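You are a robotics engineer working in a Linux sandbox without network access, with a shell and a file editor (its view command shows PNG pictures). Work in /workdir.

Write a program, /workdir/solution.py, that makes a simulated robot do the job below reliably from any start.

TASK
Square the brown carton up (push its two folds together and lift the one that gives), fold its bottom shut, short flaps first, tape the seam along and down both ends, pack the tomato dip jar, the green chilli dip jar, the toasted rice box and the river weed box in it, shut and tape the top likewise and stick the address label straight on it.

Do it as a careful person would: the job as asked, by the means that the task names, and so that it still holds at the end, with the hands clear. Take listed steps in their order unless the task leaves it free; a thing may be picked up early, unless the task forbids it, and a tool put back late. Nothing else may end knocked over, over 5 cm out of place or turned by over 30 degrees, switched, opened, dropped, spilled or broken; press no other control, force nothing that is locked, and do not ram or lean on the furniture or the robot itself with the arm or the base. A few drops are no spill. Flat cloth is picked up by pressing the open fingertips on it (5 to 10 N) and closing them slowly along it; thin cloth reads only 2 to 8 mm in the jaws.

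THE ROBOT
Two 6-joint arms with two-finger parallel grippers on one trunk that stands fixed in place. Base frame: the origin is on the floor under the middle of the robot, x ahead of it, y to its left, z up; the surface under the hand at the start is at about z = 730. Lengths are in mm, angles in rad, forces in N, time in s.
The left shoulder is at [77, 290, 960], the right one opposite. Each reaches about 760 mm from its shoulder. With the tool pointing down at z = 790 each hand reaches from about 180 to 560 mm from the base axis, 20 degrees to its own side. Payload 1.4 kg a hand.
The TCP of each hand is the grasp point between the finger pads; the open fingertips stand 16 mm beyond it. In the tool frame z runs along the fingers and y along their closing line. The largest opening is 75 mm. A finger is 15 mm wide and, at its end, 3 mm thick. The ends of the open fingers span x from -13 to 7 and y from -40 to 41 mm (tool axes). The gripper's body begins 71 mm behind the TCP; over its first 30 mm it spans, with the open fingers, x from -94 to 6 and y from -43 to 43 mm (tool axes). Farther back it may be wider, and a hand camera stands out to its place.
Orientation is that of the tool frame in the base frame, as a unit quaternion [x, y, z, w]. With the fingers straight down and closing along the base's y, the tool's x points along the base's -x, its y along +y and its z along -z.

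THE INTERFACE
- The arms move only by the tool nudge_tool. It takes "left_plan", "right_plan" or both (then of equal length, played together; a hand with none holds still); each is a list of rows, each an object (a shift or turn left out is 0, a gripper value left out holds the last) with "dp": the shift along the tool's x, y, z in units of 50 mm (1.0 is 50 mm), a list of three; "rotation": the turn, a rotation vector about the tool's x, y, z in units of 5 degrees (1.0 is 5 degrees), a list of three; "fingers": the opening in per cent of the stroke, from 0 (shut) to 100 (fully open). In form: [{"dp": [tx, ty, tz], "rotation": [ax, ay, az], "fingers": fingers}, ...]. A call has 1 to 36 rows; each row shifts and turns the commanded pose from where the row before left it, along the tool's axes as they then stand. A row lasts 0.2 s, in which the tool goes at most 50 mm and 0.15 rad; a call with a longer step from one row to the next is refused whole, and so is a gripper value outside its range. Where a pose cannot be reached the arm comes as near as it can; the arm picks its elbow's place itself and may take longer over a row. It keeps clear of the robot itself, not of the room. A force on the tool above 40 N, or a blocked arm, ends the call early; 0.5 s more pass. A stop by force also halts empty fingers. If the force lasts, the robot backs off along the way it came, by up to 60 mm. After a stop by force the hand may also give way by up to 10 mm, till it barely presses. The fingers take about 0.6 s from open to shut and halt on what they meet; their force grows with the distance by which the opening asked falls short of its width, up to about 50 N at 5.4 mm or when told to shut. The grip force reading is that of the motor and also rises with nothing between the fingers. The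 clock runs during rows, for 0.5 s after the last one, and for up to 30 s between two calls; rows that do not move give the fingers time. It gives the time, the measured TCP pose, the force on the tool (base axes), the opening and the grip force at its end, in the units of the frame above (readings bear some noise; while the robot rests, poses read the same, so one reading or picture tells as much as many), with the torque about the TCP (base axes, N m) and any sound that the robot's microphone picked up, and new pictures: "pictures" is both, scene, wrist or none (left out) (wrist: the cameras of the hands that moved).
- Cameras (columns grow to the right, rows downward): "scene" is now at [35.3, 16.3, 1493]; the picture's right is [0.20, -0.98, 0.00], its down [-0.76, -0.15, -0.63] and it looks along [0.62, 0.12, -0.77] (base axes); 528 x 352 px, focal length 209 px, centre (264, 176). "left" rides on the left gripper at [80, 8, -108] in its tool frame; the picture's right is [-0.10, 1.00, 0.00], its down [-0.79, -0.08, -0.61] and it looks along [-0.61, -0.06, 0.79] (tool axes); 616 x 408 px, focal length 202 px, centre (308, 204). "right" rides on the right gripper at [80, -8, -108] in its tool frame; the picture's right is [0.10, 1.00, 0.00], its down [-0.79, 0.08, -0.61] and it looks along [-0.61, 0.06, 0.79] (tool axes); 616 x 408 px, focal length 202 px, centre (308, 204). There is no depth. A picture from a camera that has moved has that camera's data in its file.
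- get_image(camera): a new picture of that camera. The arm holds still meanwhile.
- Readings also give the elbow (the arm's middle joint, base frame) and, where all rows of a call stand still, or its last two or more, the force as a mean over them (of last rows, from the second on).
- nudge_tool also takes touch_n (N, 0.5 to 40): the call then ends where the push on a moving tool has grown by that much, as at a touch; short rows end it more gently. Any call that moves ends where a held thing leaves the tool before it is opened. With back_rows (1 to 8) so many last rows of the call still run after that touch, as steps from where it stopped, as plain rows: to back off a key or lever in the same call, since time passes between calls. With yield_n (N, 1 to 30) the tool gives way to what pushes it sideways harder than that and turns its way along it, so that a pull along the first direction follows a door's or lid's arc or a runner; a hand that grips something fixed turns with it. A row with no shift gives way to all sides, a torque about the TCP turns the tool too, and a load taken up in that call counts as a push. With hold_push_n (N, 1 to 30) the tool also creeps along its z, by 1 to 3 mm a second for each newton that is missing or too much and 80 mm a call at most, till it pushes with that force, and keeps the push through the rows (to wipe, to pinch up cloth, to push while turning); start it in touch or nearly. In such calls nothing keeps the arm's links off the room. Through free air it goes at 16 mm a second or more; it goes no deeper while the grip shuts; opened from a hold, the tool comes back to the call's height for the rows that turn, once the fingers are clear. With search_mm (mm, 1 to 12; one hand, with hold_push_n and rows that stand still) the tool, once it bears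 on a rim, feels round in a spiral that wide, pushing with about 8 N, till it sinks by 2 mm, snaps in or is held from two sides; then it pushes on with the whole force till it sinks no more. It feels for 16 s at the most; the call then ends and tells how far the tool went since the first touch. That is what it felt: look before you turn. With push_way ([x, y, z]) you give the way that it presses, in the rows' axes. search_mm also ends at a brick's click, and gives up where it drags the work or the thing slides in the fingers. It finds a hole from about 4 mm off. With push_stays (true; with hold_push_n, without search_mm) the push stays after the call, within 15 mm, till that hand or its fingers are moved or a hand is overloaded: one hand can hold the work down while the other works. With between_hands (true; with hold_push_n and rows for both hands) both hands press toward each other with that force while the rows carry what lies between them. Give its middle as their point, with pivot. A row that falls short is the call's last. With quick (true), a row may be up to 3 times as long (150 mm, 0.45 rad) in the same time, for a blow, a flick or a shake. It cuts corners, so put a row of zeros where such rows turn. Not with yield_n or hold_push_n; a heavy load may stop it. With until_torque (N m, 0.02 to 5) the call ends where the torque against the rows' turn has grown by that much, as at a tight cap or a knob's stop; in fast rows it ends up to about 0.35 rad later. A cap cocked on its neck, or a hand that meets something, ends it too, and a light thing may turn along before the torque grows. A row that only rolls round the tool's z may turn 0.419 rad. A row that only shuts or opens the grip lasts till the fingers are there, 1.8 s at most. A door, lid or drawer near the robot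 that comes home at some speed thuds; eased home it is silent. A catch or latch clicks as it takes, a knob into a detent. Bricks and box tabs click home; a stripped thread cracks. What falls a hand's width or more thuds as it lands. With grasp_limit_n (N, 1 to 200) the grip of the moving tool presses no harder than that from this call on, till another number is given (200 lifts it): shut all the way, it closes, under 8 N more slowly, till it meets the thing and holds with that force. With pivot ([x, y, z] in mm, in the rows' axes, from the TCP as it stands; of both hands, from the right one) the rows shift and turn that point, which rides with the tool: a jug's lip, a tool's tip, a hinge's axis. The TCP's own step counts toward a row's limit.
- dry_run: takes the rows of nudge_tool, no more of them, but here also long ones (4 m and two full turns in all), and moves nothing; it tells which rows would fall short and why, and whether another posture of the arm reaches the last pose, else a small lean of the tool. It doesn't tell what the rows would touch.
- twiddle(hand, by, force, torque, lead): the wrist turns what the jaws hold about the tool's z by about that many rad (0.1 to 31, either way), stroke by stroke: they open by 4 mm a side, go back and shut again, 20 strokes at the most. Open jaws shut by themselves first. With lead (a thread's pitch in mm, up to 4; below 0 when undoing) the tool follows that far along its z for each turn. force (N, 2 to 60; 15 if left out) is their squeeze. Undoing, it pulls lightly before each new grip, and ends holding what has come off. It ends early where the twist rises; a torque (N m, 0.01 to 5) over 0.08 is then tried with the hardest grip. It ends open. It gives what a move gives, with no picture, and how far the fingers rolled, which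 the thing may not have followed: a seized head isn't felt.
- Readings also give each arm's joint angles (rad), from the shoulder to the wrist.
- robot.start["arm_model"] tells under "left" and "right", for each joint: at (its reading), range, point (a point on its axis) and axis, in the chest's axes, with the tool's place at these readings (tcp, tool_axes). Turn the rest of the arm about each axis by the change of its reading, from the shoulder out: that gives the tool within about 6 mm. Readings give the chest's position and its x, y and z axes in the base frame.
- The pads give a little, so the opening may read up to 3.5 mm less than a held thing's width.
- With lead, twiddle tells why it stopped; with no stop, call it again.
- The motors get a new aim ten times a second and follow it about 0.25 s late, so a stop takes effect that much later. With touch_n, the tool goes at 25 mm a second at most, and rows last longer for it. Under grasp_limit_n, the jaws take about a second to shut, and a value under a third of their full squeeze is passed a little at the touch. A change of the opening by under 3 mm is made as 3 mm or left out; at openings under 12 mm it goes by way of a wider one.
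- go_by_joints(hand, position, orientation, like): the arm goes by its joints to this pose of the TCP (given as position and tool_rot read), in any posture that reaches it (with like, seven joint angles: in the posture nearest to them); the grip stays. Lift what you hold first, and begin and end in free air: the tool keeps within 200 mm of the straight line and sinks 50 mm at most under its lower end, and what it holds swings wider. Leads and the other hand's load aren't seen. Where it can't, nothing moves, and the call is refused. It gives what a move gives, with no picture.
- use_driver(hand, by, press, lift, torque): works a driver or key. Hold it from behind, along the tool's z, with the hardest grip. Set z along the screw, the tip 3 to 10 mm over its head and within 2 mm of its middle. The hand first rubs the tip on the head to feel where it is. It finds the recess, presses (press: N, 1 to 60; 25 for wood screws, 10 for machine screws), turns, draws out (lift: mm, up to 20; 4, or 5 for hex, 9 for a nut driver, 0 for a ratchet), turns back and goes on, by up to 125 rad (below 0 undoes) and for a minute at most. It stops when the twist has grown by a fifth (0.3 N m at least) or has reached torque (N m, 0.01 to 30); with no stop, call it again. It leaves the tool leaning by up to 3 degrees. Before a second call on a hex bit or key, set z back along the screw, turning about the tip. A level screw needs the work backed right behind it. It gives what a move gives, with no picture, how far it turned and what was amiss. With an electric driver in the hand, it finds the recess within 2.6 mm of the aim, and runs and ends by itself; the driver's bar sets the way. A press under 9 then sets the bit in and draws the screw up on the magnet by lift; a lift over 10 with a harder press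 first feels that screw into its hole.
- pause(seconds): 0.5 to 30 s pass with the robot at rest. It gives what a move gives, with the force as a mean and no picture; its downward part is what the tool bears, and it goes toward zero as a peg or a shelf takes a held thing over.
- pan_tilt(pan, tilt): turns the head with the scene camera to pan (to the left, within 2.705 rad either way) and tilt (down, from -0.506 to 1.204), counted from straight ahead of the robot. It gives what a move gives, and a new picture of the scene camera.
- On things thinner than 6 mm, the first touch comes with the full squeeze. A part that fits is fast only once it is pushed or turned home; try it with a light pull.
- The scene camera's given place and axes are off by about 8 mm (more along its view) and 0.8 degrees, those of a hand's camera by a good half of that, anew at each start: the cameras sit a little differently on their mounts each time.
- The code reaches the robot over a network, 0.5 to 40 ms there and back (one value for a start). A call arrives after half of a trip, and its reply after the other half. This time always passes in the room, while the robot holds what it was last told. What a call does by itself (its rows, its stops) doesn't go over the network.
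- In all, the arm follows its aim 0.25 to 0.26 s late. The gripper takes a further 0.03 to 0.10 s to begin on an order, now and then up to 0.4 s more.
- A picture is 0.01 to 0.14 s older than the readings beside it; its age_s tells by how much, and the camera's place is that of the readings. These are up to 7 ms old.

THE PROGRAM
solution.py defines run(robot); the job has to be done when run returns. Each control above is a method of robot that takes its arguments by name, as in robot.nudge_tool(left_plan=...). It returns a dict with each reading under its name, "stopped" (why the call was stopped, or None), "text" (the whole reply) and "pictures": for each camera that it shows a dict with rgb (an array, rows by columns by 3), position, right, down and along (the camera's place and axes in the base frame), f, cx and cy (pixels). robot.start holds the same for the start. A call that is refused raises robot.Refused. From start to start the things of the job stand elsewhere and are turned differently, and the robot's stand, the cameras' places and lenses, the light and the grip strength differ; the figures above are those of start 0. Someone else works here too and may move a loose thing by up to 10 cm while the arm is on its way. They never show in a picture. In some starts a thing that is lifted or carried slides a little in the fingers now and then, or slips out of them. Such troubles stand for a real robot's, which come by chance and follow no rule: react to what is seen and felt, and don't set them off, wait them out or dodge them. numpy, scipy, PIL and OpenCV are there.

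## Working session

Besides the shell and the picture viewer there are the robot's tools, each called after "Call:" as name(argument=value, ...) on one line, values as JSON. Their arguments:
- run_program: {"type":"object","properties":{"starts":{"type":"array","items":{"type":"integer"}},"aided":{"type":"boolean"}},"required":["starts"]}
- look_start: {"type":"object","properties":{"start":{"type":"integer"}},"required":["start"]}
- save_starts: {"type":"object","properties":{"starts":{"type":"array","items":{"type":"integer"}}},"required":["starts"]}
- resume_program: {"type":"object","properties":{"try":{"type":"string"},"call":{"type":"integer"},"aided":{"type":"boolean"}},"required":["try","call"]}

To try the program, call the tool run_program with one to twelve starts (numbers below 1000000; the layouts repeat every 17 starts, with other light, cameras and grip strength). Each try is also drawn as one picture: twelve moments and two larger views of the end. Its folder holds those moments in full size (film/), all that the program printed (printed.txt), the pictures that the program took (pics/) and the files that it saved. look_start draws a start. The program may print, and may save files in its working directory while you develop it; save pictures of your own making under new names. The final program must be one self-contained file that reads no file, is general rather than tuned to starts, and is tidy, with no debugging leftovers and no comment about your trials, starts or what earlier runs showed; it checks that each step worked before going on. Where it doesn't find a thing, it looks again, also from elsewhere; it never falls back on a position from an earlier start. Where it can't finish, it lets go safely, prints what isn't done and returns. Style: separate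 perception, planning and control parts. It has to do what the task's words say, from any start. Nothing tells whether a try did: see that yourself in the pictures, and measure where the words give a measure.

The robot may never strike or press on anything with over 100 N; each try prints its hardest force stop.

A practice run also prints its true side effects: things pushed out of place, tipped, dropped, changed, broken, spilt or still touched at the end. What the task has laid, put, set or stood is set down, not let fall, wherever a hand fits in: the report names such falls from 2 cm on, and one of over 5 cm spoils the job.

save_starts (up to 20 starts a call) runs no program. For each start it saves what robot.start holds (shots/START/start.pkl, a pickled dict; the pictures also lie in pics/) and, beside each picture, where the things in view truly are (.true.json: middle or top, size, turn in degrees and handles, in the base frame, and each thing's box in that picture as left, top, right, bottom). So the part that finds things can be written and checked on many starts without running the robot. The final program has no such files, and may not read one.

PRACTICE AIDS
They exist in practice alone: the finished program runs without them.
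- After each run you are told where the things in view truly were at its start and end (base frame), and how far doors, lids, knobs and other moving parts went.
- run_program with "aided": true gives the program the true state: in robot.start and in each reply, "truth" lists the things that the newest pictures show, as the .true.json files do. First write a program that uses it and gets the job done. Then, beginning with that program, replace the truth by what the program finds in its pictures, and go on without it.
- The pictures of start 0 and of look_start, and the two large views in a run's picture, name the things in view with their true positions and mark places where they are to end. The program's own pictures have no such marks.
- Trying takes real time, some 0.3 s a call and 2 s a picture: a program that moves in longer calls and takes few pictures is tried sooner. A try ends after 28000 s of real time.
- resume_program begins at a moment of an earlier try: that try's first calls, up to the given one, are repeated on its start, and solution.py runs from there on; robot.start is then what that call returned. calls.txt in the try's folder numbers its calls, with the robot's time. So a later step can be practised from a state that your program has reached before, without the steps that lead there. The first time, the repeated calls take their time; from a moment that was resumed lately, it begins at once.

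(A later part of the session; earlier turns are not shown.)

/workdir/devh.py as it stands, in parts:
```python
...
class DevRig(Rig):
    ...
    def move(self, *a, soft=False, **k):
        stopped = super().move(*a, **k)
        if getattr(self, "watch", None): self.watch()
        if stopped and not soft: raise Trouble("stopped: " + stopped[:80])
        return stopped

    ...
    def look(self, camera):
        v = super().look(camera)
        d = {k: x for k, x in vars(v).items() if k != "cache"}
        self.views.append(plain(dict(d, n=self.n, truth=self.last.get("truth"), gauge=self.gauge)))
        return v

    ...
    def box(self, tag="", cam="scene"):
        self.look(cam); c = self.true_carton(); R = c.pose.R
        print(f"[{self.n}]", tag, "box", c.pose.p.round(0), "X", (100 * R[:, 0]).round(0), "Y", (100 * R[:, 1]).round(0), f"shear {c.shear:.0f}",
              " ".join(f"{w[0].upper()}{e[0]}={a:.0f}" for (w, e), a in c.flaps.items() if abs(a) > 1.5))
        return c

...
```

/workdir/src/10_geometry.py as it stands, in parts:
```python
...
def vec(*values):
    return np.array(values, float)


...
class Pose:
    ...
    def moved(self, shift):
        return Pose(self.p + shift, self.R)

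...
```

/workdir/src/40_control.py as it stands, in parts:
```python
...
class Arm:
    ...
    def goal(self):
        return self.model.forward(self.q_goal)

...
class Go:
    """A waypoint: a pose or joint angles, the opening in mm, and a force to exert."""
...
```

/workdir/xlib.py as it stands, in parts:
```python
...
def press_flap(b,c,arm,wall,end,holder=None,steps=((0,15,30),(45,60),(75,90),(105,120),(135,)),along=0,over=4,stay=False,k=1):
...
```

```bash
cd /workdir; cat devh.py xlib.py x.py mk.sh last.sh
```

```text
# ---------------------------------------------------------------- dev only
import pickle, copy, os, time, traceback
np.set_printoptions(precision=1, suppress=True, linewidth=200)
KEEP = ("command", "q_command", "q_goal", "lead", "trim", "fingers", "load", "held")


def plain(o):
    if isinstance(o, Pose): return ("Pose", o.p, o.R)
    if isinstance(o, dict): return {k: plain(v) for k, v in o.items()}
    if isinstance(o, (list, tuple)): return type(o)(plain(v) for v in o)
    if hasattr(o, "__dict__") and type(o).__name__ in globals(): return ("Obj", type(o).__name__, plain(vars(o)))
    return copy.deepcopy(o)


def unplain(o):
    if isinstance(o, tuple) and len(o) == 3 and isinstance(o[0], str) and o[0] == "Pose": return Pose(o[1], o[2])
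    if isinstance(o, tuple) and len(o) == 3 and isinstance(o[0], str) and o[0] == "Obj":
        x = object.__new__(globals()[o[1]]); vars(x).update(unplain(o[2])); return x
    if isinstance(o, dict): return {k: unplain(v) for k, v in o.items()}
    if isinstance(o, (list, tuple)): return type(o)(unplain(v) for v in o)
    return o


class DevRig(Rig):
    """resume = (try, call) or None"""
    def __init__(self, robot, resume=None):
        self.S = int(os.getcwd().split("start")[-1].split("/")[0]) if "start" in os.getcwd() else START
        self.T, self.n, self.snaps, self.views, self.mem, self.truths = {}, 0, {}, [], {}, []
        real = robot.start
        if resume:
            old = pickle.load(open(f"/workdir/runs/{resume[0]}/snaps.pkl", "rb"))
            robot.start = old["start"]
        self.start0 = robot.start
        super().__init__(robot)
        robot.start = real
        self.gauge = Pose()
        if resume:
            self.n = resume[1] if resume[1] is not None else max(k for k in old if k != "start")
            self.snaps = {k: v for k, v in old.items() if k != "start" and k <= self.n}
            s = unplain(old[self.n])
            for h, a in self.arms.items():
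                vars(a).update(s[h]); a.model.calibration = s["cal"][h]
                if "left_position" in real: a.read(real)
                else: vars(a).update(s["read" + h])
            self.calibration.scene, self.gauge, self.mem, self.T = s["cal"]["scene"], s["gauge"], s["mem"], s["T"]
        self.took(real)

    def load_calibration(self):
        c = pickle.load(open(f"/workdir/calib{self.S}.pkl", "rb"))
        for h, a in self.arms.items():
            a.model.calibration = c[h]; a.forget_command()
        self.calibration.scene = c["scene"]
        self.gauge = on_table(*c["place"]) * on_table(*c["true"]).inverse()
        return on_table(*c["place"])

    def snap(self):
        s = {h: {k: getattr(a, k) for k in KEEP} for h, a in self.arms.items()}
        s.update({"read" + h: {k: getattr(a, k) for k in ("read_pose", "q_read", "force", "width")} for h, a in self.arms.items()})
        s.update(cal={"scene": self.calibration.scene, **{h: a.model.calibration for h, a in self.arms.items()}}, gauge=self.gauge, mem=self.mem, T=self.T)
        self.snaps[self.n] = plain(s)

    def took(self, r):
        self.last = r
        if r.get("truth"):
            self.T = dict(self.T, **{t["name"]: t for t in r["truth"]}); self.seen = {t["name"]: t for t in r["truth"]}
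        for l in r["text"].split("\n"):
            if l and not l.startswith(("stopped", "taken", "time", "left_", "right_", "chest", "head", "pictures", "left joints", "right joints", "truth")): print("   >>", l[:200])
        if r.get("stopped"): print("   STOP", r["stopped"][:160])

    def call(self, control, **k):
        if self.n not in self.snaps: self.snap()
        r = super().call(control, **k); self.n += 1; self.took(r)
        return r

    def move(self, *a, soft=False, **k):
        stopped = super().move(*a, **k)
        if getattr(self, "watch", None): self.watch()
        if stopped and not soft: raise Trouble("stopped: " + stopped[:80])
        return stopped

    def park(self, arm, **k):
        self.go(arm, Pose((250, 420, 1000), down(0, 20)) if arm is self.left else Pose((250, -480, 980), down(0, 20)), **k)

    def look(self, camera):
        v = super().look(camera)
        d = {k: x for k, x in vars(v).items() if k != "cache"}
        self.views.append(plain(dict(d, n=self.n, truth=self.last.get("truth"), gauge=self.gauge)))
        return v

    def state(self, tag="", frame=None, arms=None):
        o = f"[{self.n}] {tag}"
        for a in arms or self.arms.values():
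            p = a.pose(FINGERTIP); lag = a.goal(FINGERTIP) - p; F = a.force
            if frame: p, lag, F = frame.local(p), lag @ frame.R, F @ frame.R
            o += f" | {a.name[0].upper()} tip{p} lag{lag} F{F.round(0)} w{a.width:.1f}"
        print(o)

    def carton(self, *more):
        o, e = "   ", ""
        for k, t in sorted(self.seen.items()):
            if k == "brown carton": o += f"C{self.gauge(t['centre']).round(0)} yaw{t['yaw']} tilt{t['tilt']} "
            elif k == "brown carton inside": continue
            elif k.startswith("brown carton"):
                w = k.split(); o += w[2][0].upper() + w[3][0] + f"={t['now']:.0f} "
            elif any(m in k for m in more): e += f"\n   {k}:{ {a: b for a, b in t.items() if a not in ('name', 'box')} } "
        print(o + e)

    def peek(self, *more, cam="scene"):
        self.look(cam); self.carton(*more)

    def save(self):
        self.snap()
        pickle.dump(dict(self.snaps, start=self.start0), open("snaps.pkl", "wb"))
        pickle.dump(self.views, open("views.pkl", "wb"))
        print("calls", self.n)

    def wrench(self, a, at=(0, 0, 0)):
        tool, points, directions = a.model.links(a.q)
        J = np.hstack([cross(directions, tool(at) - points) / 1000, directions])
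        return np.linalg.solve(J, (a.q_command - a.q_read) * a.model.STIFFNESS)

    def true_carton(self):
        c = Carton(Pose()); T = {tuple(k.split()[2:4]): t for k, t in self.seen.items() if k.startswith("brown carton") and "inside" not in k}
        old = {tuple(k.split()[2:4]): t for k, t in self.T.items() if k.startswith("brown carton") and "inside" not in k}
        for k, t in dict(old, **{}).items():
            if k in c.flaps: c.flaps[k] = t["now"]
        for src in (old, T):
            for k, t in src.items():
                if k[1:] == ("wall",): c.shear = 180 - t["now"] if k[0] == "back" else t["now"]
        P = c.panels(); A = [P[k or ("front", "wall")].pose.p for k in T]; B = [t["centre"] for t in T.values()]
        for k, t in T.items():
            if k in c.flaps: A.append(c.flap(*k).p); B.append(t["pivot"])
        A, B = np.array(A), np.array(B, float)
        R = Rotation.align_vectors(B - B.mean(0), A - A.mean(0))[0].as_matrix()
        c.pose = self.gauge * Pose(B.mean(0) - R @ A.mean(0), R)
        return c

    def box(self, tag="", cam="scene"):
        self.look(cam); c = self.true_carton(); R = c.pose.R
        print(f"[{self.n}]", tag, "box", c.pose.p.round(0), "X", (100 * R[:, 0]).round(0), "Y", (100 * R[:, 1]).round(0), f"shear {c.shear:.0f}",
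              " ".join(f"{w[0].upper()}{e[0]}={a:.0f}" for (w, e), a in c.flaps.items() if abs(a) > 1.5))
        return c

    def things(self):
        out = {}
        for k, t in pickle.load(open("/workdir/things.pkl", "rb"))[self.S % 17].items():
            t = self.T.get(k, t)
            P = self.gauge * Pose(t["centre"], rz(t["yaw"]))
            out[k] = [s.placed(P.moved(-29 * Z)) for s in Gun.SOLIDS] if "gun" in k else [Solid(P, t["size"], "jar" in k or "die" in k)]
        return out

    def space(self, arm, opening=None, carton=None, touch=False, skip=(), other=True, **k):
        solids = [s for n, ss in self.things().items() if not any(x in n for x in skip) for s in ss]
        near = [Space.FLOOR] + (carton.solids() if carton else [])
        o = self.left if arm is self.right else self.right
        return Space(arm.model, arm.fingers * .75 if opening is None else opening, solids + ([] if touch else near), near if touch else (),
                     body_balls(o.model, o.q_goal, o.fingers * .75, o.held) if other else None, arm.held, **k)

    def go(self, arm, to, opening=None, **k):
        q = to if isinstance(to, np.ndarray) else self.ik(arm, to)
        way = self.space(arm, opening, **k).route(arm.q_goal, q)
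        return self.move(**{arm.name: [Go(w, opening) for w in way]}, speed=230, spin=.7)

    def spy(self, arm, target, offset, **k):
        a, t = grid(range(0, 360, 15), (10, 22, 32))
        P = Pose(target + offset, axes(-vec(*offset), vec(1, .01, .02)) @ rz(a) @ rx(-t)) * arm.model.mount().inverse()
        try: i = self.space(arm, **k).best(P[:, None], .2 * np.abs(arm.model.inverse(P)[0] - arm.q_goal).max(1) + np.abs(t - 22) / 100, enough=25)
        except Trouble: return print("!! no view", offset)
        self.go(arm, P[i], **k); return self.look(arm.name)

    def ik(self, arm, pose):
        q, margin = arm.model.inverse(pose)
        if margin < 0: print("   !! ik", arm.name, pose.p, round(margin, 2), np.round(q, 2).tolist())
        return q


def run(robot):
    b = DevRig(robot, RESUME)
    try: main(b)
    except Exception: traceback.print_exc(file=__import__("sys").stdout)
    finally: b.save()


RESUME = None
START = 5
def plan_pinch(b,c,path,axis,lead,at=vec(0,0,0)):
    """axis: carton axis from left hand to right hand"""
    L,R=b.left,b.right; out={}
    half=abs(axis@Carton.HALF)
    F=axes(axis,Y)   # z along pinch axis
    for arm,sg in ((L,1),(R,-1)):
        n=sg*axis    # pushing direction
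        if arm is lead:
            a,s=grid(range(-45,46,5),range(0,360,10))
            Rr=axes(n,Y)@rz(s)@ry(a); tip=np.stack([np.where(a>0,-13,7)*(a!=0),0*a,0*a+16],-1)
            G=tip_pose(at-n*half,Rr,tip); P=[p*G for p in path]; op=66; cost=np.abs(a)/300
        else:
            a,s,r=grid((35,50,65),range(-60,61,20),range(0,360,20))
            Rr=axes(path[0].R@n,Z)@rz(s)@ry(-a)@rz(r)
            nl=np.swapaxes(Rr,1,2)@(path[0].R@n); tip=np.stack([np.where(nl[:,0]>0,7,-13),np.sign(nl[:,1])*3,0*a+16],-1)
            P=[tip_pose(p(at-n*half),rz(heading(p.R@n)-heading(path[0].R@n))@Rr,tip) for p in path]; op=0; cost=a/300+np.abs(s)/400
        m=np.full(len(a),1.)
        for i,(p,Pi) in enumerate(zip(path,P)):
            k=np.nonzero(m>0)[0]
            sp=b.space(arm,op,other=False); sp.near=c.copy(p).solids()
            row=[Pi[k]]+([Pi[k].moved(-30*p.R@n)] if i in (0,len(path)-1) else [])+([P[i-1][k]] if i else [])
            m[k]=np.minimum(m[k],sp.rate(Pose.stack(row[:2] if i in (0,len(path)-1) else row[:1],1),enough=12))
        i=int(np.argmax(m-cost)); print(arm.name,'a',a[i],'s',s[i],'merit',round(m[i],2))
        out[arm]=([Pi[i] for Pi in P],tip[i],op,n)
    return out

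def pinch(b,c,path,axis,lead,at=vec(0,0,0),F=6,peek=()):
    L,R=b.left,b.right
    plan=plan_pinch(b,c,path,axis,lead,at)
    def step(i,gap,f,w=0):
        return {a.name:Go(P[i].moved(-gap*path[i].R@n),push=f*path[i].R@n+w*Z,at=tip) for a,(P,tip,op,n) in plan.items()}
    for a,(P,tip,op,n) in plan.items(): b.go(a,P[0].moved(-30*path[0].R@n),op,carton=c)
    b.move(**step(0,10,0)); b.settle(L,R); b.state('near')
    b.move(**step(0,0,0),speed=40); b.move(**step(0,0,F),speed=50); b.state('pinch'); b.box()
    for i in range(1,len(path)):
        b.move(**step(i,0,F,.6*(i<len(path)-1)),speed=90,spin=.5)
        if i in peek: b.state(); b.box(i); print('      want',path[i].p.round(0),(100*path[i].R[:,1]).round(0))
    b.move(**step(-1,0,0),speed=50); b.move(**step(-1,30,0),speed=60); b.box('free')

def shift_by_flap(b,c,goal,end,walls=('front','back','left','right')):
    best=(-9,)
    for arm in (b.left,b.right):
        for wall in walls:
            if abs(c.flaps[wall,end])>15: continue
            u,a,f=grid((-30,0,30),range(-60,61,15),(0,180))
            G=c.flap(wall,end)*Pose(np.stack([u,50+0*u,0*u],-1),rz(a)@axes(-Y,X)@rz(f))
            P=c.pose*G
            m=b.space(arm,40,carton=c,other=False).rate(Pose.stack([P.backed(55),P],1),enough=8)
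            m=np.minimum(m,b.space(arm,40,other=False).rate(Pose.stack([c.pose.towards(goal,t)*G for t in (0,.5,1)]+[(goal*G).backed(55)],1)))
            s=m-np.abs(u)/300-np.abs(a)/500; i=int(np.argmax(s))
            if s[i]>best[0]: best=(s[i],arm,wall,G[i],u[i],a[i])
    s,arm,wall,G,u,a=best; print(arm.name,wall,u,a,round(s,2)); h=arm.name; P=c.pose*G
    b.go(arm,P.backed(55),40,carton=c); b.settle(arm); b.move(**{h:P},speed=80); b.grip(arm,0)
    b.move(**{h:[c.pose.towards(goal,t).moved(25*Z)*G for t in (0,.33,.66,1)]+[(goal*G).moved(3*Z)]},speed=100); b.settle(arm,within=3,tries=1)
    b.grip(arm,40); b.move(**{h:(goal*G).backed(65)},speed=90)


def hold_flap(b,c,arm,wall,end,towards):
    u,a,f,bend=grid((20,40,60),range(-60,61,10),(0,180),(-10,0,8))
    F=c.flap(wall,end); u=u*np.sign((c.pose.R@F.R[:,0])@towards)
    G=c.flap(wall,end,bend)*Pose(np.stack([u,52+0*u,0*u],-1),rz(a)@axes(-Y,X)@rz(f)); P=c.pose*G
    m=b.space(arm,40,carton=c).rate(Pose.stack([P.backed(55),P],1),enough=6,supple=.15)
    i=int(np.argmax(m+np.abs(u)/300-np.abs(a)/900-np.abs(bend)/40-.3*P.R[:,:,2]@towards)); print('hold',u[i],a[i],f[i],bend[i],round(m[i],2)); P=P[i]
    b.go(arm,P.backed(55),40,carton=c); b.settle(arm); b.move(**{arm.name:P},speed=80); b.grip(arm,0); print('   width',arm.width)

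def flap_torque(a,k=1):
    return k*(0.08+0.55*np.radians(a-.6*max(0,a-10)))

def press_flap(b,c,arm,wall,end,holder=None,steps=((0,15,30),(45,60),(75,90),(105,120),(135,)),along=0,over=4,stay=False,k=1):
    up=c.pose.R[:,1]*Carton.ENDS[end]; inward=c.pose.R@c.wall(wall)[0].R[:,2]; side=cross(inward,up)
    l0,l1,s,r=grid((-20,-10,0,10),(0,10,20,30),range(-36,37,6),range(-30,31,15))
    def at(a,k,off=0):
        t=np.clip((a-35)/35,0,1); lean=l0[k]+(l1[k]-l0[k])*np.clip((a-30)/60,0,1)
        Rm=axes(-up+np.tan(np.radians(lean))[...,None]*inward+np.tan(np.radians(s[k]))[...,None]*side,-inward)@rz(r[k])
        pt=c.pose(c.flap(wall,end,a)((along,(75-over)*(1-t)+63*t,-2)))+off*up
        return tip_pose(pt,Rm,vec(-27,0,-5)*(1-t)+vec(-3,0,16)*t)
    m=np.ones(len(s))
    for a,off in ((0,30),(30,0),(60,0),(90,0),(115,0),(135,0)):
        if a>steps[-1][-1]: break
        kk=np.nonzero(m>0)[0]; c2=c.copy(); c2.flaps[wall,end]=a
        for w in ('front','back'): c2.flaps[w,end]-=10*(wall in ('left','right'))
        sp=b.space(arm,0); P=c2.panels(); P.pop((wall,end)); sp.solids+=[s_.placed(c.pose) for s_ in P.values()]
        m[kk]=np.minimum(m[kk],sp.rate(at(a,kk,off)[:,None],enough=6,supple=.15))
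    i=int(np.argmax(m-np.abs(r)/300-np.abs(l0+10)/100-np.abs(s)/300)); print('fold',l0[i],l1[i],s[i],r[i],round(m[i],2)); h=arm.name
    b.go(arm,at(0,i,30),0,carton=c); b.settle(arm)
    def force(a):
        d=max(a,45); n=cos(d)*inward-sin(d)*up
        return n*flap_torque(a,k)/(.062*cos(d-a))*(a>0)
    angs=[a for st in steps for a in st]
    ways={arm:[Go(at(a,i),push=force(a)) for a in angs]}
    if holder: ways[holder]=[Go(push=-.7*force(a)*vec(1,1,0)) for a in angs]
    b.watch=lambda:(b.state(f'F{b.wrench(arm,FINGERTIP)[:3].round(0)}',arms=[arm]),b.box() if b.n%4==0 else 0)
    b.steer(ways); b.watch=None; t=b.box('end')
    if stay: return t
    w={h:[Go(at(a,i),push=0*Z) for a in (90,80)]+[at(80,i).backed(110)]}
    if holder: w[holder.name]=Go(push=0*Z)
    b.move(**w,speed=70); return b.box('free')
RESUME=('035_start5',143)
def main(b):
    L,R=b.left,b.right
    c=b.box('held')
    b.move(right=R.goal.moved(vec(0,0,30)),speed=40); b.state(); b.box()
    b.move(right=R.goal.moved(vec(0,0,110)),speed=80); b.box()
    b.call('pause',seconds=10); c=b.box()
    b.look('right')
    b.grip(L,40); b.move(left=L.goal.backed(60)); c=b.box('released')
    b.park(L,carton=c)
    hold_flap(b,c,R,'front','bottom',-Y); c=b.box('held')
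cat src/*.py devh.py xlib.py ${1:-x.py} > solution.py && python fake.py
#!/bin/sh
# last.sh n cols scale [pattern]: montage of the last n pictures of the newest run
d=${D:-$(ls -d runs/*/ | tail -1)}; python mont.py pics/a.png $2 $3 $(ls $d/pics/*$4.png | grep -v /000_ | tail -$1)
```

```bash
cd /workdir; cat src/20_perception.py; cat fake.py lib.py | head -120
```

```text
# ======================================================================
# Perception
# ======================================================================

class View:
    """One picture, with the camera's pose (x right, y down, z ahead)."""

    def __init__(self, name, picture):
        self.name, self.rgb = name, np.asarray(picture["rgb"])
        self.f, self.centre = picture["f"], vec(picture["cx"], picture["cy"])
        R = np.array([picture["right"], picture["down"], picture["along"]], float).T
        self.given = Pose(picture["position"], Rotation.from_matrix(R).as_matrix())
        self.pose, self.q, self.tool, self.opening = self.given, None, None, None
        self.cache = {}

    def project(self, points, pose=None):
        local = (pose or self.pose).local(points)
        depth = local[..., 2]
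        return local[..., :2] / np.maximum(depth, 1)[..., None] * self.f + self.centre, depth

    def rays(self, pixels):
        flat = (np.asarray(pixels, float) - self.centre) / self.f
        return np.concatenate([flat, np.ones_like(flat[..., :1])], -1) @ self.pose.R.T

    def at_height(self, pixels, z):
        rays = self.rays(pixels)
        return self.pose.p + rays * ((z - self.pose.p[2]) / rays[..., 2:])

    def sample(self, image, pixels, order=1, outside=np.nan):
        return map_coordinates(image, [pixels[..., 1] - 0.5, pixels[..., 0] - 0.5],
                               order=order, cval=outside)

    def cached(self, key, make):
        if key not in self.cache:
            self.cache[key] = make()
        return self.cache[key]

    def warmth(self):
        """Red over green and blue: high on lit card, low on all around it."""
        return self.cached("warmth", lambda: cv2.GaussianBlur(
            self.rgb.astype(np.float32) @ np.float32([1, -0.5, -0.5]), (0, 0), 0.7))

    def hands(self):
        """Where the dark grey grippers may be in the picture."""
        def make():
            rgb = self.rgb.astype(np.float32)
            dark = (rgb.max(2) < 80) & (rgb.max(2) - rgb.min(2) < 16)
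            dark = cv2.morphologyEx(dark.astype(np.uint8), cv2.MORPH_OPEN, np.ones((6, 6)))
            return cv2.dilate(dark, np.ones((9, 9)))
        return self.cached("hands", make)


class Edges:
    """Points on edges, with each edge's direction and the side that is outside."""

    def __init__(self, points, along, outward):
        self.points, self.along, self.outward = points, along, outward

    @staticmethod
    def of_segments(segments, spacing=4.0):
        rows = []
        for a, b, outward in segments:
            a, b = vec(*a), vec(*b)
            count = max(2, int(np.linalg.norm(b - a) / spacing))
            rows += [(p, unit(b - a), outward) for p in np.linspace(a, b, count)]
        return Edges(*np.array(rows, float).transpose(1, 0, 2))

    def placed(self, pose):
        return Edges(pose(self.points), self.along @ pose.R.T, self.outward @ pose.R.T)

    def subset(self, keep):
        return Edges(self.points[keep], self.along[keep], self.outward[keep])


def edge_normals(view, pose, edges):
    pixels, depth = view.project(edges.points, pose)
    along = view.project(edges.points + edges.along, pose)[0] - pixels
    normals = along[:, ::-1] * (1, -1) / np.maximum(np.linalg.norm(along, axis=1), 1e-6)[:, None]
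    outward = view.project(edges.points + edges.outward, pose)[0] - pixels
    normals *= np.where((outward * normals).sum(1) < 0, -1, 1)[:, None]
    return pixels, normals, depth


def strongest_step(steps, offsets):
    """Place and height of each row's peak, between samples."""
    rows = np.arange(len(steps))
    k = np.clip(steps.argmax(1), 1, len(offsets) - 2)
    a, b, c = steps[rows, k - 1], steps[rows, k], steps[rows, k + 1]
    return offsets[k] + 0.25 * np.clip((a - c) / np.minimum(a - 2 * b + c, -1e-6), -2, 2), b


def find_warm_edges(view, pose, edges, reach):
    """Seek, across each edge, the place where lit card ends."""
    pixels, normals, depth = edge_normals(view, pose, edges)
    offsets = np.arange(-reach - 1, reach + 1.01, 0.5)
    line = pixels[:, None] + offsets[None, :, None] * normals[:, None]
    profile = view.sample(view.warmth(), line)
    steps = np.nan_to_num(profile[:, :-4] - profile[:, 4:])
    steps *= view.sample(view.hands(), line[:, 2:-2], 0, 1) == 0
    shift, height = strongest_step(steps, offsets[2:-2])
    return pixels + shift[:, None] * normals, normals, (height > 14) & (depth > 30)


def pixel_gradients(view, pose, points, normals):
    """How a point's picture moves along its normal as the point moves in the room."""
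    local = pose.local(points)
    depth = np.maximum(local[:, 2:], 1)
    along = -(normals * local[:, :2]).sum(1, keepdims=True) / depth
    return np.hstack([normals, along]) * view.f / depth @ pose.R.T


def camera_jacobian(pose, points, gradients):
    """Derivatives by the camera's shift and turn, both in base axes."""
    return np.hstack([-gradients, -cross(points - pose.p, gradients)])


def twist(before, after):
    return np.concatenate([after.p - before.p, log_rot(after.R @ before.R.T)])


def twisted(pose, change):
    return Pose(pose.p + change[:3], exp_rot(change[3:]) @ pose.R)


def flat_outline():
    """The outline of the flat carton's upper face, in the carton's frame."""
    segments = [((-105, -40, 7), (-105, 40, 7), -X), ((255, -44, 12.4), (255, 44, 12.4), X)]
    for s in (1, -1):
        segments += [((-101.5, s * 52, 7), (-101.5, s * 116, 7), -X),
                     ((251.5, s * 52, 12.4), (251.5, s * 119, 12.4), X),
                     ((52, s * 123.5, 12.4), (247, s * 123.5, 12.4), s * Y),
                     ((-97, s * 120, 7.3), (38, s * 120, 12.2), s * Y)]
    return Edges.of_segments(segments)


def match_outline(view, edges, spread, reaches):
    """Shift and turn one camera till known edges fit its picture.

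    Returns the camera's pose and the edge points with where they were found.
    """
    change, prior = np.zeros(6), np.diag(1 / spread ** 2)
    for reach in reaches:
        targets, normals, found = find_warm_edges(view, twisted(view.pose, change), edges, reach)
        for _ in range(4):
            pose = twisted(view.pose, change)
            errors = ((view.project(edges.points, pose)[0] - targets) * normals).sum(1)
            J = camera_jacobian(pose, edges.points, pixel_gradients(view, pose, edges.points, normals))
            weights = found / (1 + (errors / max(0.5, reach / 5)) ** 2) * (0.03 if reach > 10 else 2)
            change -= np.linalg.solve(J.T @ (J * weights[:, None]) + prior,
                                      J.T @ (weights * errors) + prior @ change)
    return twisted(view.pose, change), targets, normals, found, found & (np.abs(errors) < 1)


def shut_fingertip(view):
    """The pixel of the shut fingers' tip, or None."""
    guess = view.project(view.tool((5, 0, 16)))[0].astype(int)
    left, top = guess - (22, 22)
    patch = view.rgb[top:top + 56, left:left + 45].astype(np.float32).max(2)
    finger = np.percentile(patch[-6:], 15)
    ground = np.median(patch[:12])
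    if ground < finger + 50 or np.percentile(patch[:8], 2) < (ground + finger) / 2:
        return None
    cover = np.clip((ground - patch) / (ground - finger), 0, 1)
    count, labels = cv2.connectedComponents((cover > 0.5).astype(np.uint8))
    blob = labels == labels[-1, np.argmax(cv2.blur(cover, (9, 1))[-1])]
    row = np.argmax(blob.any(1))
    if not 6 < row < 42 or blob[row + 8].sum() > 16:
        return None
    columns = np.nonzero(blob[row + 1:row + 7])[1]
    column = int(round(columns.mean()))
    return vec(left + columns.mean() + 0.5, top + row + 2 - cover[row - 2:row + 2, column].sum())


class Calibration:
    """Fits both arms' errors and all cameras' mounts to views of the flat carton."""
    SCENE_SPREAD = np.concatenate([[6, 6, 14], np.radians([0.8] * 3)])
    VIEW_SPREAD = np.concatenate([[0.7] * 3, np.radians([0.15] * 3)])
    SEEN_TIP = vec(5.0, 0, 16)

    def __init__(self, models):
        self.models, self.scene = models, np.zeros(6)
        self.slices = {"left": slice(0, 15), "right": slice(15, 30), "scene": slice(30, 36)}

    def camera(self, view, values=None):
        if view.name == "scene":
            values = self.scene if values is None else values
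            return view.given * Pose(values[:3], exp_rot(values[3:]))
        model = self.models[view.name]
        return model.camera(view.q, model.calibration if values is None else values)

    def fit(self, views, place):
        """Calibrate; place is the carton's (x, y, yaw). Returns it and the usable views' count."""
        outline = flat_outline()
        tips = {hand: [shut_fingertip(v) for v in views if v.name == hand and v.opening < 1]
                for hand in self.models}
        x = np.concatenate([self.models["left"].calibration, self.models["right"].calibration,
                            self.scene, place])
        for rough in (True, False, False):
            edges, matches = outline.placed(on_table(*x[36:])), []
            for view in views:
                view.pose = self.camera(view)
                if rough:
                    match = match_outline(view, edges, vec(15, 15, 15, 0.06, 0.06, 0.06),
                                          (40, 30, 20, 12, 8, 5, 3, 3))
                else:
                    match = match_outline(view, edges, vec(3, 3, 3, 0.01, 0.01, 0.01), (8, 5, 3, 3))
                _, targets, normals, found, good = match
                if good.sum() > max(50, 0.8 * found.sum()):
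                    matches.append((view, outline.points[good], targets[good], normals[good]))
            for _ in range(5):
                x -= self.step(x, matches, tips)
            for hand, model in self.models.items():
                model.calibration = x[self.slices[hand]].copy()
            self.scene = x[self.slices["scene"]].copy()
        return x[36:], {name: sum(m[0].name == name for m in matches) for name in self.slices}

    def step(self, x, matches, tips):
        spread = np.concatenate([ArmModel.SPREAD, ArmModel.SPREAD, self.SCENE_SPREAD])
        H = np.diag(np.concatenate([1 / spread ** 2, [1e-6] * 3]))
        g = np.concatenate([x[:36] / spread ** 2, np.zeros(3)])
        carton = on_table(*x[36:])
        for view, local, targets, normals in matches:
            part = self.slices[view.name]
            pose, points = self.camera(view, x[part]), carton(local)
            errors = ((view.project(points, pose)[0] - targets) * normals).sum(1)
            gradients = pixel_gradients(view, pose, points, normals)
            by_camera = camera_jacobian(pose, points, gradients)
            J = np.zeros((len(points), len(x)))
            J[:, part] = by_camera @ self.derivative(
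                lambda values: twist(pose, self.camera(view, values)), x[part])
            J[:, 36:38] = gradients[:, :2]
            J[:, 38] = np.radians(cross(points - carton.p, gradients)[:, 2])
            noise = by_camera * self.VIEW_SPREAD
            W = np.linalg.inv(noise @ noise.T + 0.6 ** 2 * np.eye(len(points)))
            W /= 1 + max(0, errors @ W @ errors / len(points) - 0.5)
            H += J.T @ W @ J
            g += J.T @ W @ errors
        for hand, model in self.models.items():
            part = self.slices[hand]
            found = [tip for tip in tips[hand] if tip is not None]
            view = next((m[0] for m in matches if m[0].name == hand), None)

            def extra(values):
                home = vec(0, 0.45, 1.45, 1.25, 1.57, 0)
                shift = model.chain.forward(home + values[:6]).p - model.chain.forward(home).p
                errors = (shift + values[6:9]) / 4
                if view is None or len(found) < 2:
                    return errors
                pixel = view.project(self.SEEN_TIP, model.mount(values))[0]
                return np.concatenate([errors, (pixel - np.median(found, 0)) / 0.7])
            J = self.derivative(extra, x[part])
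            H[part, part] += J.T @ J
            g[part] += J.T @ extra(x[part])
        return np.linalg.solve(H, g)

    @staticmethod
    def derivative(function, values, h=1e-4):
        at = function(values)
        return np.array([(function(values + h * e) - at) / h for e in np.eye(len(values))]).T
"""kinematic stand-in: catches errors and unreachable poses before a real run"""
import pickle,os,numpy as np,sys,io,contextlib
os.makedirs('/tmp/fk',exist_ok=True); os.chdir('/tmp/fk')
g={}; exec(compile(open('/workdir/solution.py').read(),'solution.py','exec'),g)
Pose,Rot=g['Pose'],g['Rotation']
S=int(sys.argv[1]) if len(sys.argv)>1 else g['START']; g['START']=S
class F:
    class Refused(Exception): pass
    def __init__(s):
        s.start=pickle.load(open(f'/workdir/shots/{S%17}/start.pkl','rb')); s.r=dict(s.start,stopped=None,text='',truth=None)
        s.A={h:g['Arm'](h,s.start) for h in('left','right')}; s.t=0
        if g['RESUME']:
            old=pickle.load(open(f"/workdir/runs/{g['RESUME'][0]}/snaps.pkl",'rb')); n=g['RESUME'][1] or max(k for k in old if k!='start'); st=g['unplain'](old[n])
            for h,a in s.A.items(): a.command,a.q_command,a.width=st[h]['command'],st[h]['q_command'],st['read'+h]['width']
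            s.r['truth']=min(pickle.load(open(f"/workdir/runs/{g['RESUME'][0]}/views.pkl",'rb')),key=lambda v:abs(v['n']-n-.4)+1000*(v['name']!='scene'))['truth']
        s.start=dict(s.rep(),arm_model=s.start['arm_model'])
    def rep(s):
        r=dict(s.r)
        for h,a in s.A.items():
            P=a.model.chain.forward(a.q_command); r[h+'_position']=P.p; r[h+'_tool_rot']=Rot.from_matrix(P.R).as_quat(); r[h+'_joint angles']=np.insert(a.q_command,2,0); r[h+'_grip_width']=a.width
        return r
    def nudge_tool(s,**k):
        for h,a in s.A.items():
            for row in k.get(h+'_plan',[]):
                a.command=a.command*Pose(np.array(row['dp'])*50,g['exp_rot'](np.radians(np.array(row['rotation'])*5))); a.q_command=a.model.chain.inverse(a.command)[0]
                if 'fingers' in row: a.width=row['fingers']*.75
        return s.rep()
    def __getattr__(s,n): return lambda **k: s.rep()
o=io.StringIO()
with contextlib.redirect_stdout(o): g['run'](F())
t=o.getvalue()
if len(sys.argv)>2: print(t)
print(t[t.index('Traceback'):] if 'Traceback' in t else 'ok', *[l for l in t.split('\n') if '!!' in l or l.startswith('calls')],sep='\n')
import glob,pickle,sys,time
exec(''.join(open(f).read() for f in sorted(glob.glob('/workdir/src/*.py')))+open('/workdir/devh.py').read())
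def arms(s=5,cal=True):
    st=pickle.load(open(f'/workdir/shots/{s}/start.pkl','rb')); A={h:Arm(h,st) for h in ('left','right')}
    if cal:
        c=pickle.load(open(f'/workdir/calib{s}.pkl','rb'))
        for h in A: A[h].model.calibration=c[h]
    return A['left'],A['right']
def views(run):
    out=[]
    for d in pickle.load(open(f'/workdir/runs/{run}/views.pkl','rb')):
        v=object.__new__(View); vars(v).update(unplain(d)); v.cache={}; out.append(v)
    return out
def reach(a,P):
    q,m=a.model.inverse(P,vec(heading(P.p-a.model.chain.points[0])/57.3,.8,1.2,.6,1.57,0))
    return q,m,np.minimum(q-a.model.chain.low,a.model.chain.high-q).min()
def rect(v,F,xr,yr,z=0,sc=3,g=20):
    """picture of view v on plane z of frame F; x right, y up"""
    xs=np.arange(xr[0],xr[1],1/sc); ys=np.arange(yr[1],yr[0],-1/sc)
    P=np.stack([*np.meshgrid(xs,ys),np.full((len(ys),len(xs)),z)],-1)
    uv=(v.project(F(P))[0]-.5).astype(np.float32)
    im=cv2.remap(np.ascontiguousarray(v.rgb[...,::-1]),uv[...,0],uv[...,1],cv2.INTER_CUBIC)
    if not g: return im
    ov=im.copy()
    for x in range(int(np.ceil(xr[0]/g))*g,int(xr[1]),g):
        u=int((x-xr[0])*sc); cv2.line(ov,(u,0),(u,im.shape[0]),(0,255,255),1); cv2.putText(im,str(x),(u+1,10),0,.35,(255,0,0))
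    for y in range(int(np.ceil(yr[0]/g))*g,int(yr[1]),g):
        u=int((yr[1]-y)*sc); cv2.line(ov,(0,u),(im.shape[1],u),(0,255,255),1); cv2.putText(im,str(y),(0,u-1),0,.35,(255,0,0))
    return cv2.addWeighted(ov,.25,im,.75,0)
```

View /workdir/start0/pics/000_scene.png

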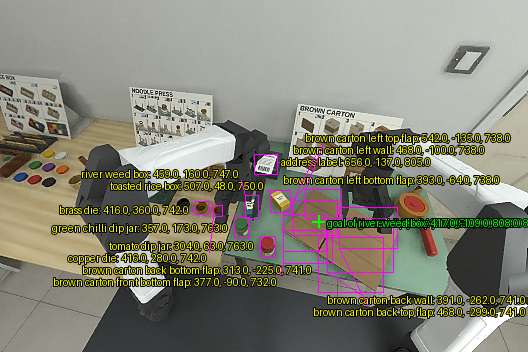

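```bash
cd /workdir; sed -i 's/"right joints", "truth"))/"right joints", "truth")) and "so far" not in l/' devh.py
cat > x.py <<'E'
RESUME=('036_start5',162)
def main(b):
    L,R=b.left,b.right
    c=b.box('held')
    t=press_flap(b,c,L,'left','bottom',holder=R,steps=((0,15,30),(45,60),(75,90),(105,120),(135,150)),stay=True)
    b.move(left=Go(L.pose,push=0*Z),right=Go(push=0*Z),speed=40); b.move(left=L.goal.moved(vec(0,-15,40)),speed=40); b.box()
    b.move(left=L.goal.moved(vec(0,0,110)),speed=80); b.box('free'); b.look('left')
E
./mk.sh
```

```text
ok
calls 206
```

Call:
resume_program(try="036_start5", call=162, aided=true)

```text
start 5: the program ran to its end; ended at 234 s after 48 calls; force stops 0; side effects: carton front bottom is still touched; picture: runs/037_start5/film.png
truly, at the start (base frame, mm): brown carton middle [442.0, -131.0, 732.0], turned -83.0 degrees; tomato dip jar middle [474.0, 133.0, 763.0], turned -75.0 degrees; brown carton inside top [400.0, -136.0, 808.0], turned -83.0 degrees; green chilli dip jar middle [381.0, 132.0, 763.0], turned -157.0 degrees; toasted rice box middle [627.0, 25.0, 750.0], turned 73.0 degrees; river weed box middle [582.0, 121.0, 747.0], turned -123.0 degrees; address label middle [736.0, 132.0, 805.0], turned -97.0 degrees; brown carton left bottom flap middle [356.0, -112.0, 738.0], turned to 0.0 degrees (shut 90.0, open 0.0); brown carton front bottom flap middle [356.0, -142.0, 732.0], turned to 0.0 degrees (shut 90.0, open 0.0); brown carton left wall middle [438.0, -101.0, 738.0], turned to 2.0 degrees (shut 90.0, open 0.0); brown carton back bottom flap middle [376.0, -291.0, 741.0], turned to 0.0 degrees (shut 90.0, open 0.0); black die middle [516.0, 440.0, 742.0], turned -90.0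 degrees; brass die middle [516.0, 360.0, 742.0], turned -90.0 degrees; brown carton back wall middle [461.0, -280.0, 741.0], turned to 178.0 degrees (shut 90.0, open 0.0); brown carton left top flap middle [520.0, -91.0, 738.0], turned to 0.0 degrees (shut 90.0, open 0.0); brown carton front top flap middle [528.0, -120.0, 732.0], turned to 0.0 degrees (shut 90.0, open 0.0)
truly, at the end (base frame, mm): brown carton middle [366.0, -112.0, 874.0], turned -88.0 degrees; tomato dip jar middle [474.0, 133.0, 763.0], turned -75.0 degrees; brown carton inside top [444.0, -119.0, 914.0], turned -88.0 degrees; green chilli dip jar middle [381.0, 132.0, 763.0], turned -157.0 degrees; toasted rice box middle [627.0, 25.0, 750.0], turned 73.0 degrees; river weed box middle [582.0, 121.0, 747.0], turned -123.0 degrees; brown carton front bottom flap middle [367.0, -132.0, 958.0], turned to -1.4 degrees (shut 90.0, open 0.0); brown carton left bottom flap middle [443.0, -50.0, 935.0], turned to 85.9 degrees (shut 90.0, open 0.0); brown carton right bottom flap middle [445.0, -187.0, 912.0], turned to 73.1 degrees (shut 90.0, open 0.0); brown carton back bottom flap middle [526.0, -119.0, 958.0], turned to -6.9 degrees (shut 90.0, open 0.0); brown carton right wall middle [447.0, -210.0, 850.0], turned to 92.4 degrees (shut 90.0, open 0.0); brown carton left wall middle [439.0, -2.0, 898.0], turned to 92.4 degrees (shut 90.0, open 0.0); brown carton back wall middle [520.0, -100.0, 874.0], turned to 87.6 degrees (shut 90.0, open 0.0); brown carton front top flap middle [365.0, -93.0, 790.0], turned to 0.6 degrees (shut 90.0, open 0.0); brown carton left top flap middle [438.0, 16.0, 817.0], turned to 0.9 degrees (shut 90.0, open 0.0); brown carton back top flap middle [517.0, -81.0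, 790.0], turned to 1.2 degrees (shut 90.0, open 0.0)
truly, parts that move: brown carton left bottom flap turns from 90 (shut) to 0 (open) degrees: 0 at the start, -1.1 to 150 on the way, 85.9 at the end; brown carton front bottom flap turns from 90 (shut) to 0 (open) degrees: 0 at the start, -6 to 0.3 on the way, -1.4 at the end; brown carton left wall turns from 90 (shut) to 0 (open) degrees: 2 at the start, 2 to 93.9 on the way, 92.4 at the end; brown carton back bottom flap turns from 90 (shut) to 0 (open) degrees: 0 at the start, -7.7 to 0 on the way, -6.9 at the end; brown carton back wall turns from 90 (shut) to 0 (open) degrees: 178 at the start, 86.1 to 178 on the way, 87.6 at the end; brown carton left top flap turns from 90 (shut) to 0 (open) degrees: 0 at the start, 0 to 1 on the way, 0.9 at the end; brown carton front top flap turns from 90 (shut) to 0 (open) degrees: 0 at the start, -1.3 to 0.8 on the way, 0.6 at the end; brown carton right bottom flap turns from 90 (shut) to 0 (open) degrees: 127 at the start, 73.1 to 127 on the way, 73.1 at the end
182] F[ 21. -41.   4.] | L tip[446.8 -67.7 922. ] lag[-10.9 -26.9  -6.3] F[ 1. 16. 10.] w0.0
[183] F[ 14. -34.   0.] | L tip[446.7 -67.4 921.3] lag[-10.8 -27.2  -5.6] F[ 2. 16. 11.] w0.0
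[184] F[  8. -24.  -9.] | L tip[448.2 -70.  920.6] lag[-12.4 -27.3 -21.3] F[ 3. 14. 17.] w0.0
[185]  box [ 448. -145.  854.] X [  -1. -100.    0.] Y [   0.   -0. -100.] shear 86 Fb=-2 Rb=73 Bb=-7 Lb=60
[186] F[ 13. -30.  -5.] | L tip[450.7 -72.4 917.8] lag[-14.9 -24.9 -18.5] F[ 2. 12. 13.] w0.0
[187] F[ 19. -36.  -2.] | L tip[451.2 -73.3 917.7] lag[-15.4 -24.  -18.4] F[ 1. 14. 13.] w0.0
[188] F[ 24. -39.  -4.] | L tip[452.6 -76.  914.9] lag[-16.6 -19.7 -31.9] F[-3. 15. 17.] w0.0
[189]  box [ 450. -147.  854.] X [  -4. -100.    0.] Y [  -0.   -0. -100.] shear 87 Rb=73 Bb=-7 Lb=72
[190] F[ 18. -31.  -8.] | L tip[453.  -76.4 913.5] lag[-17.1 -19.3 -30.5] F[-3. 14. 18.] w0.0
[191] F[ 17. -30.  -8.] | L tip[452.8 -76.7 911.7] lag[-16.9 -19.  -28.7] F[-1. 11. 18.] w0.0
[192] F[ 19. -25.   1.] | L tip[ 416.6 -110.5  842. ] lag[19.7 20.6 25.6] F[-0.  4.  4.] w0.0
[193]  box [ 423. -111.  865.] X [   3. -100.   -5.] Y [  -8.    5. -100.] shear 88 Rb=83 Bb=-7 Lb=111
[194] F[ 14. -16.   6.] | L tip[ 417.2 -109.2  839.6] lag[19.1 19.3 28. ] F[ 2. -1.  1.] w0.0
[195] F[ 13. -11.   8.] | L tip[ 428.9 -108.   856.7] lag[ 7.3 18.1 10.9] F[ 0. -2. -0.] w0.0
[196] F[14. -4.  8.] | L tip[ 435.4 -109.   864.8] lag[  1.4  28.7 -10.6] F[-0. -8. -0.] w0.0
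[197]  box [ 435. -115.  873.] X [   5. -100.   -6.] Y [  -8.    6. -100.] shear 93 Fb=-4 Rb=74 Bb=-7 Lb=107
[198] F[11.  1.  7.] | L tip[ 435.8 -107.9  866.1] lag[  1.   27.6 -11.9] F[  0. -12.  -1.] w0.0
[199] F[13.  1.  7.] | L tip[ 436.2 -107.6  866.9] lag[  0.6  27.3 -12.7] F[  2. -16.  -0.] w0.0
[200] F[ 7. 10.  4.] | L tip[435.  -53.9 848.8] lag[  2.5 -13.7  -5. ] F[  0. -18.   1.] w0.0
[201]  box [ 443. -107.  873.] X [  8. -97. -22.] Y [ -3.  22. -97.] shear 94 Fb=-6 Rb=73 Bb=-7 Bt=2 Lb=150
[202] F[9. 7. 2.] | L tip[434.5 -53.4 848.1] lag[  3.  -14.2  -4.3] F[ -1. -15.   3.] w0.0
[203] F[10.  5. -0.] | L tip[435.2 -54.6 848.8] lag[  2.4 -12.9  -5. ] F[ -0. -16.   4.] w0.0
[204] end box [ 443. -109.  872.] X [  8. -97. -22.] Y [ -3.  22. -98.] shear 94 Fb=-6 Rb=73 Bb=-7 Lb=150
   >> the left wrist leant on something, up to 4 N
[207]  box [ 438. -111.  873.] X [  4. -97. -22.] Y [ -2.  22. -97.] shear 93 Fb=-2 Rb=73 Bb=-7 Lb=118
[209] free box [ 438. -112.  873.] X [  4. -97. -22.] Y [ -2.  22. -97.] shear 92 Rb=73 Bb=-7 Lb=86
calls 210
```

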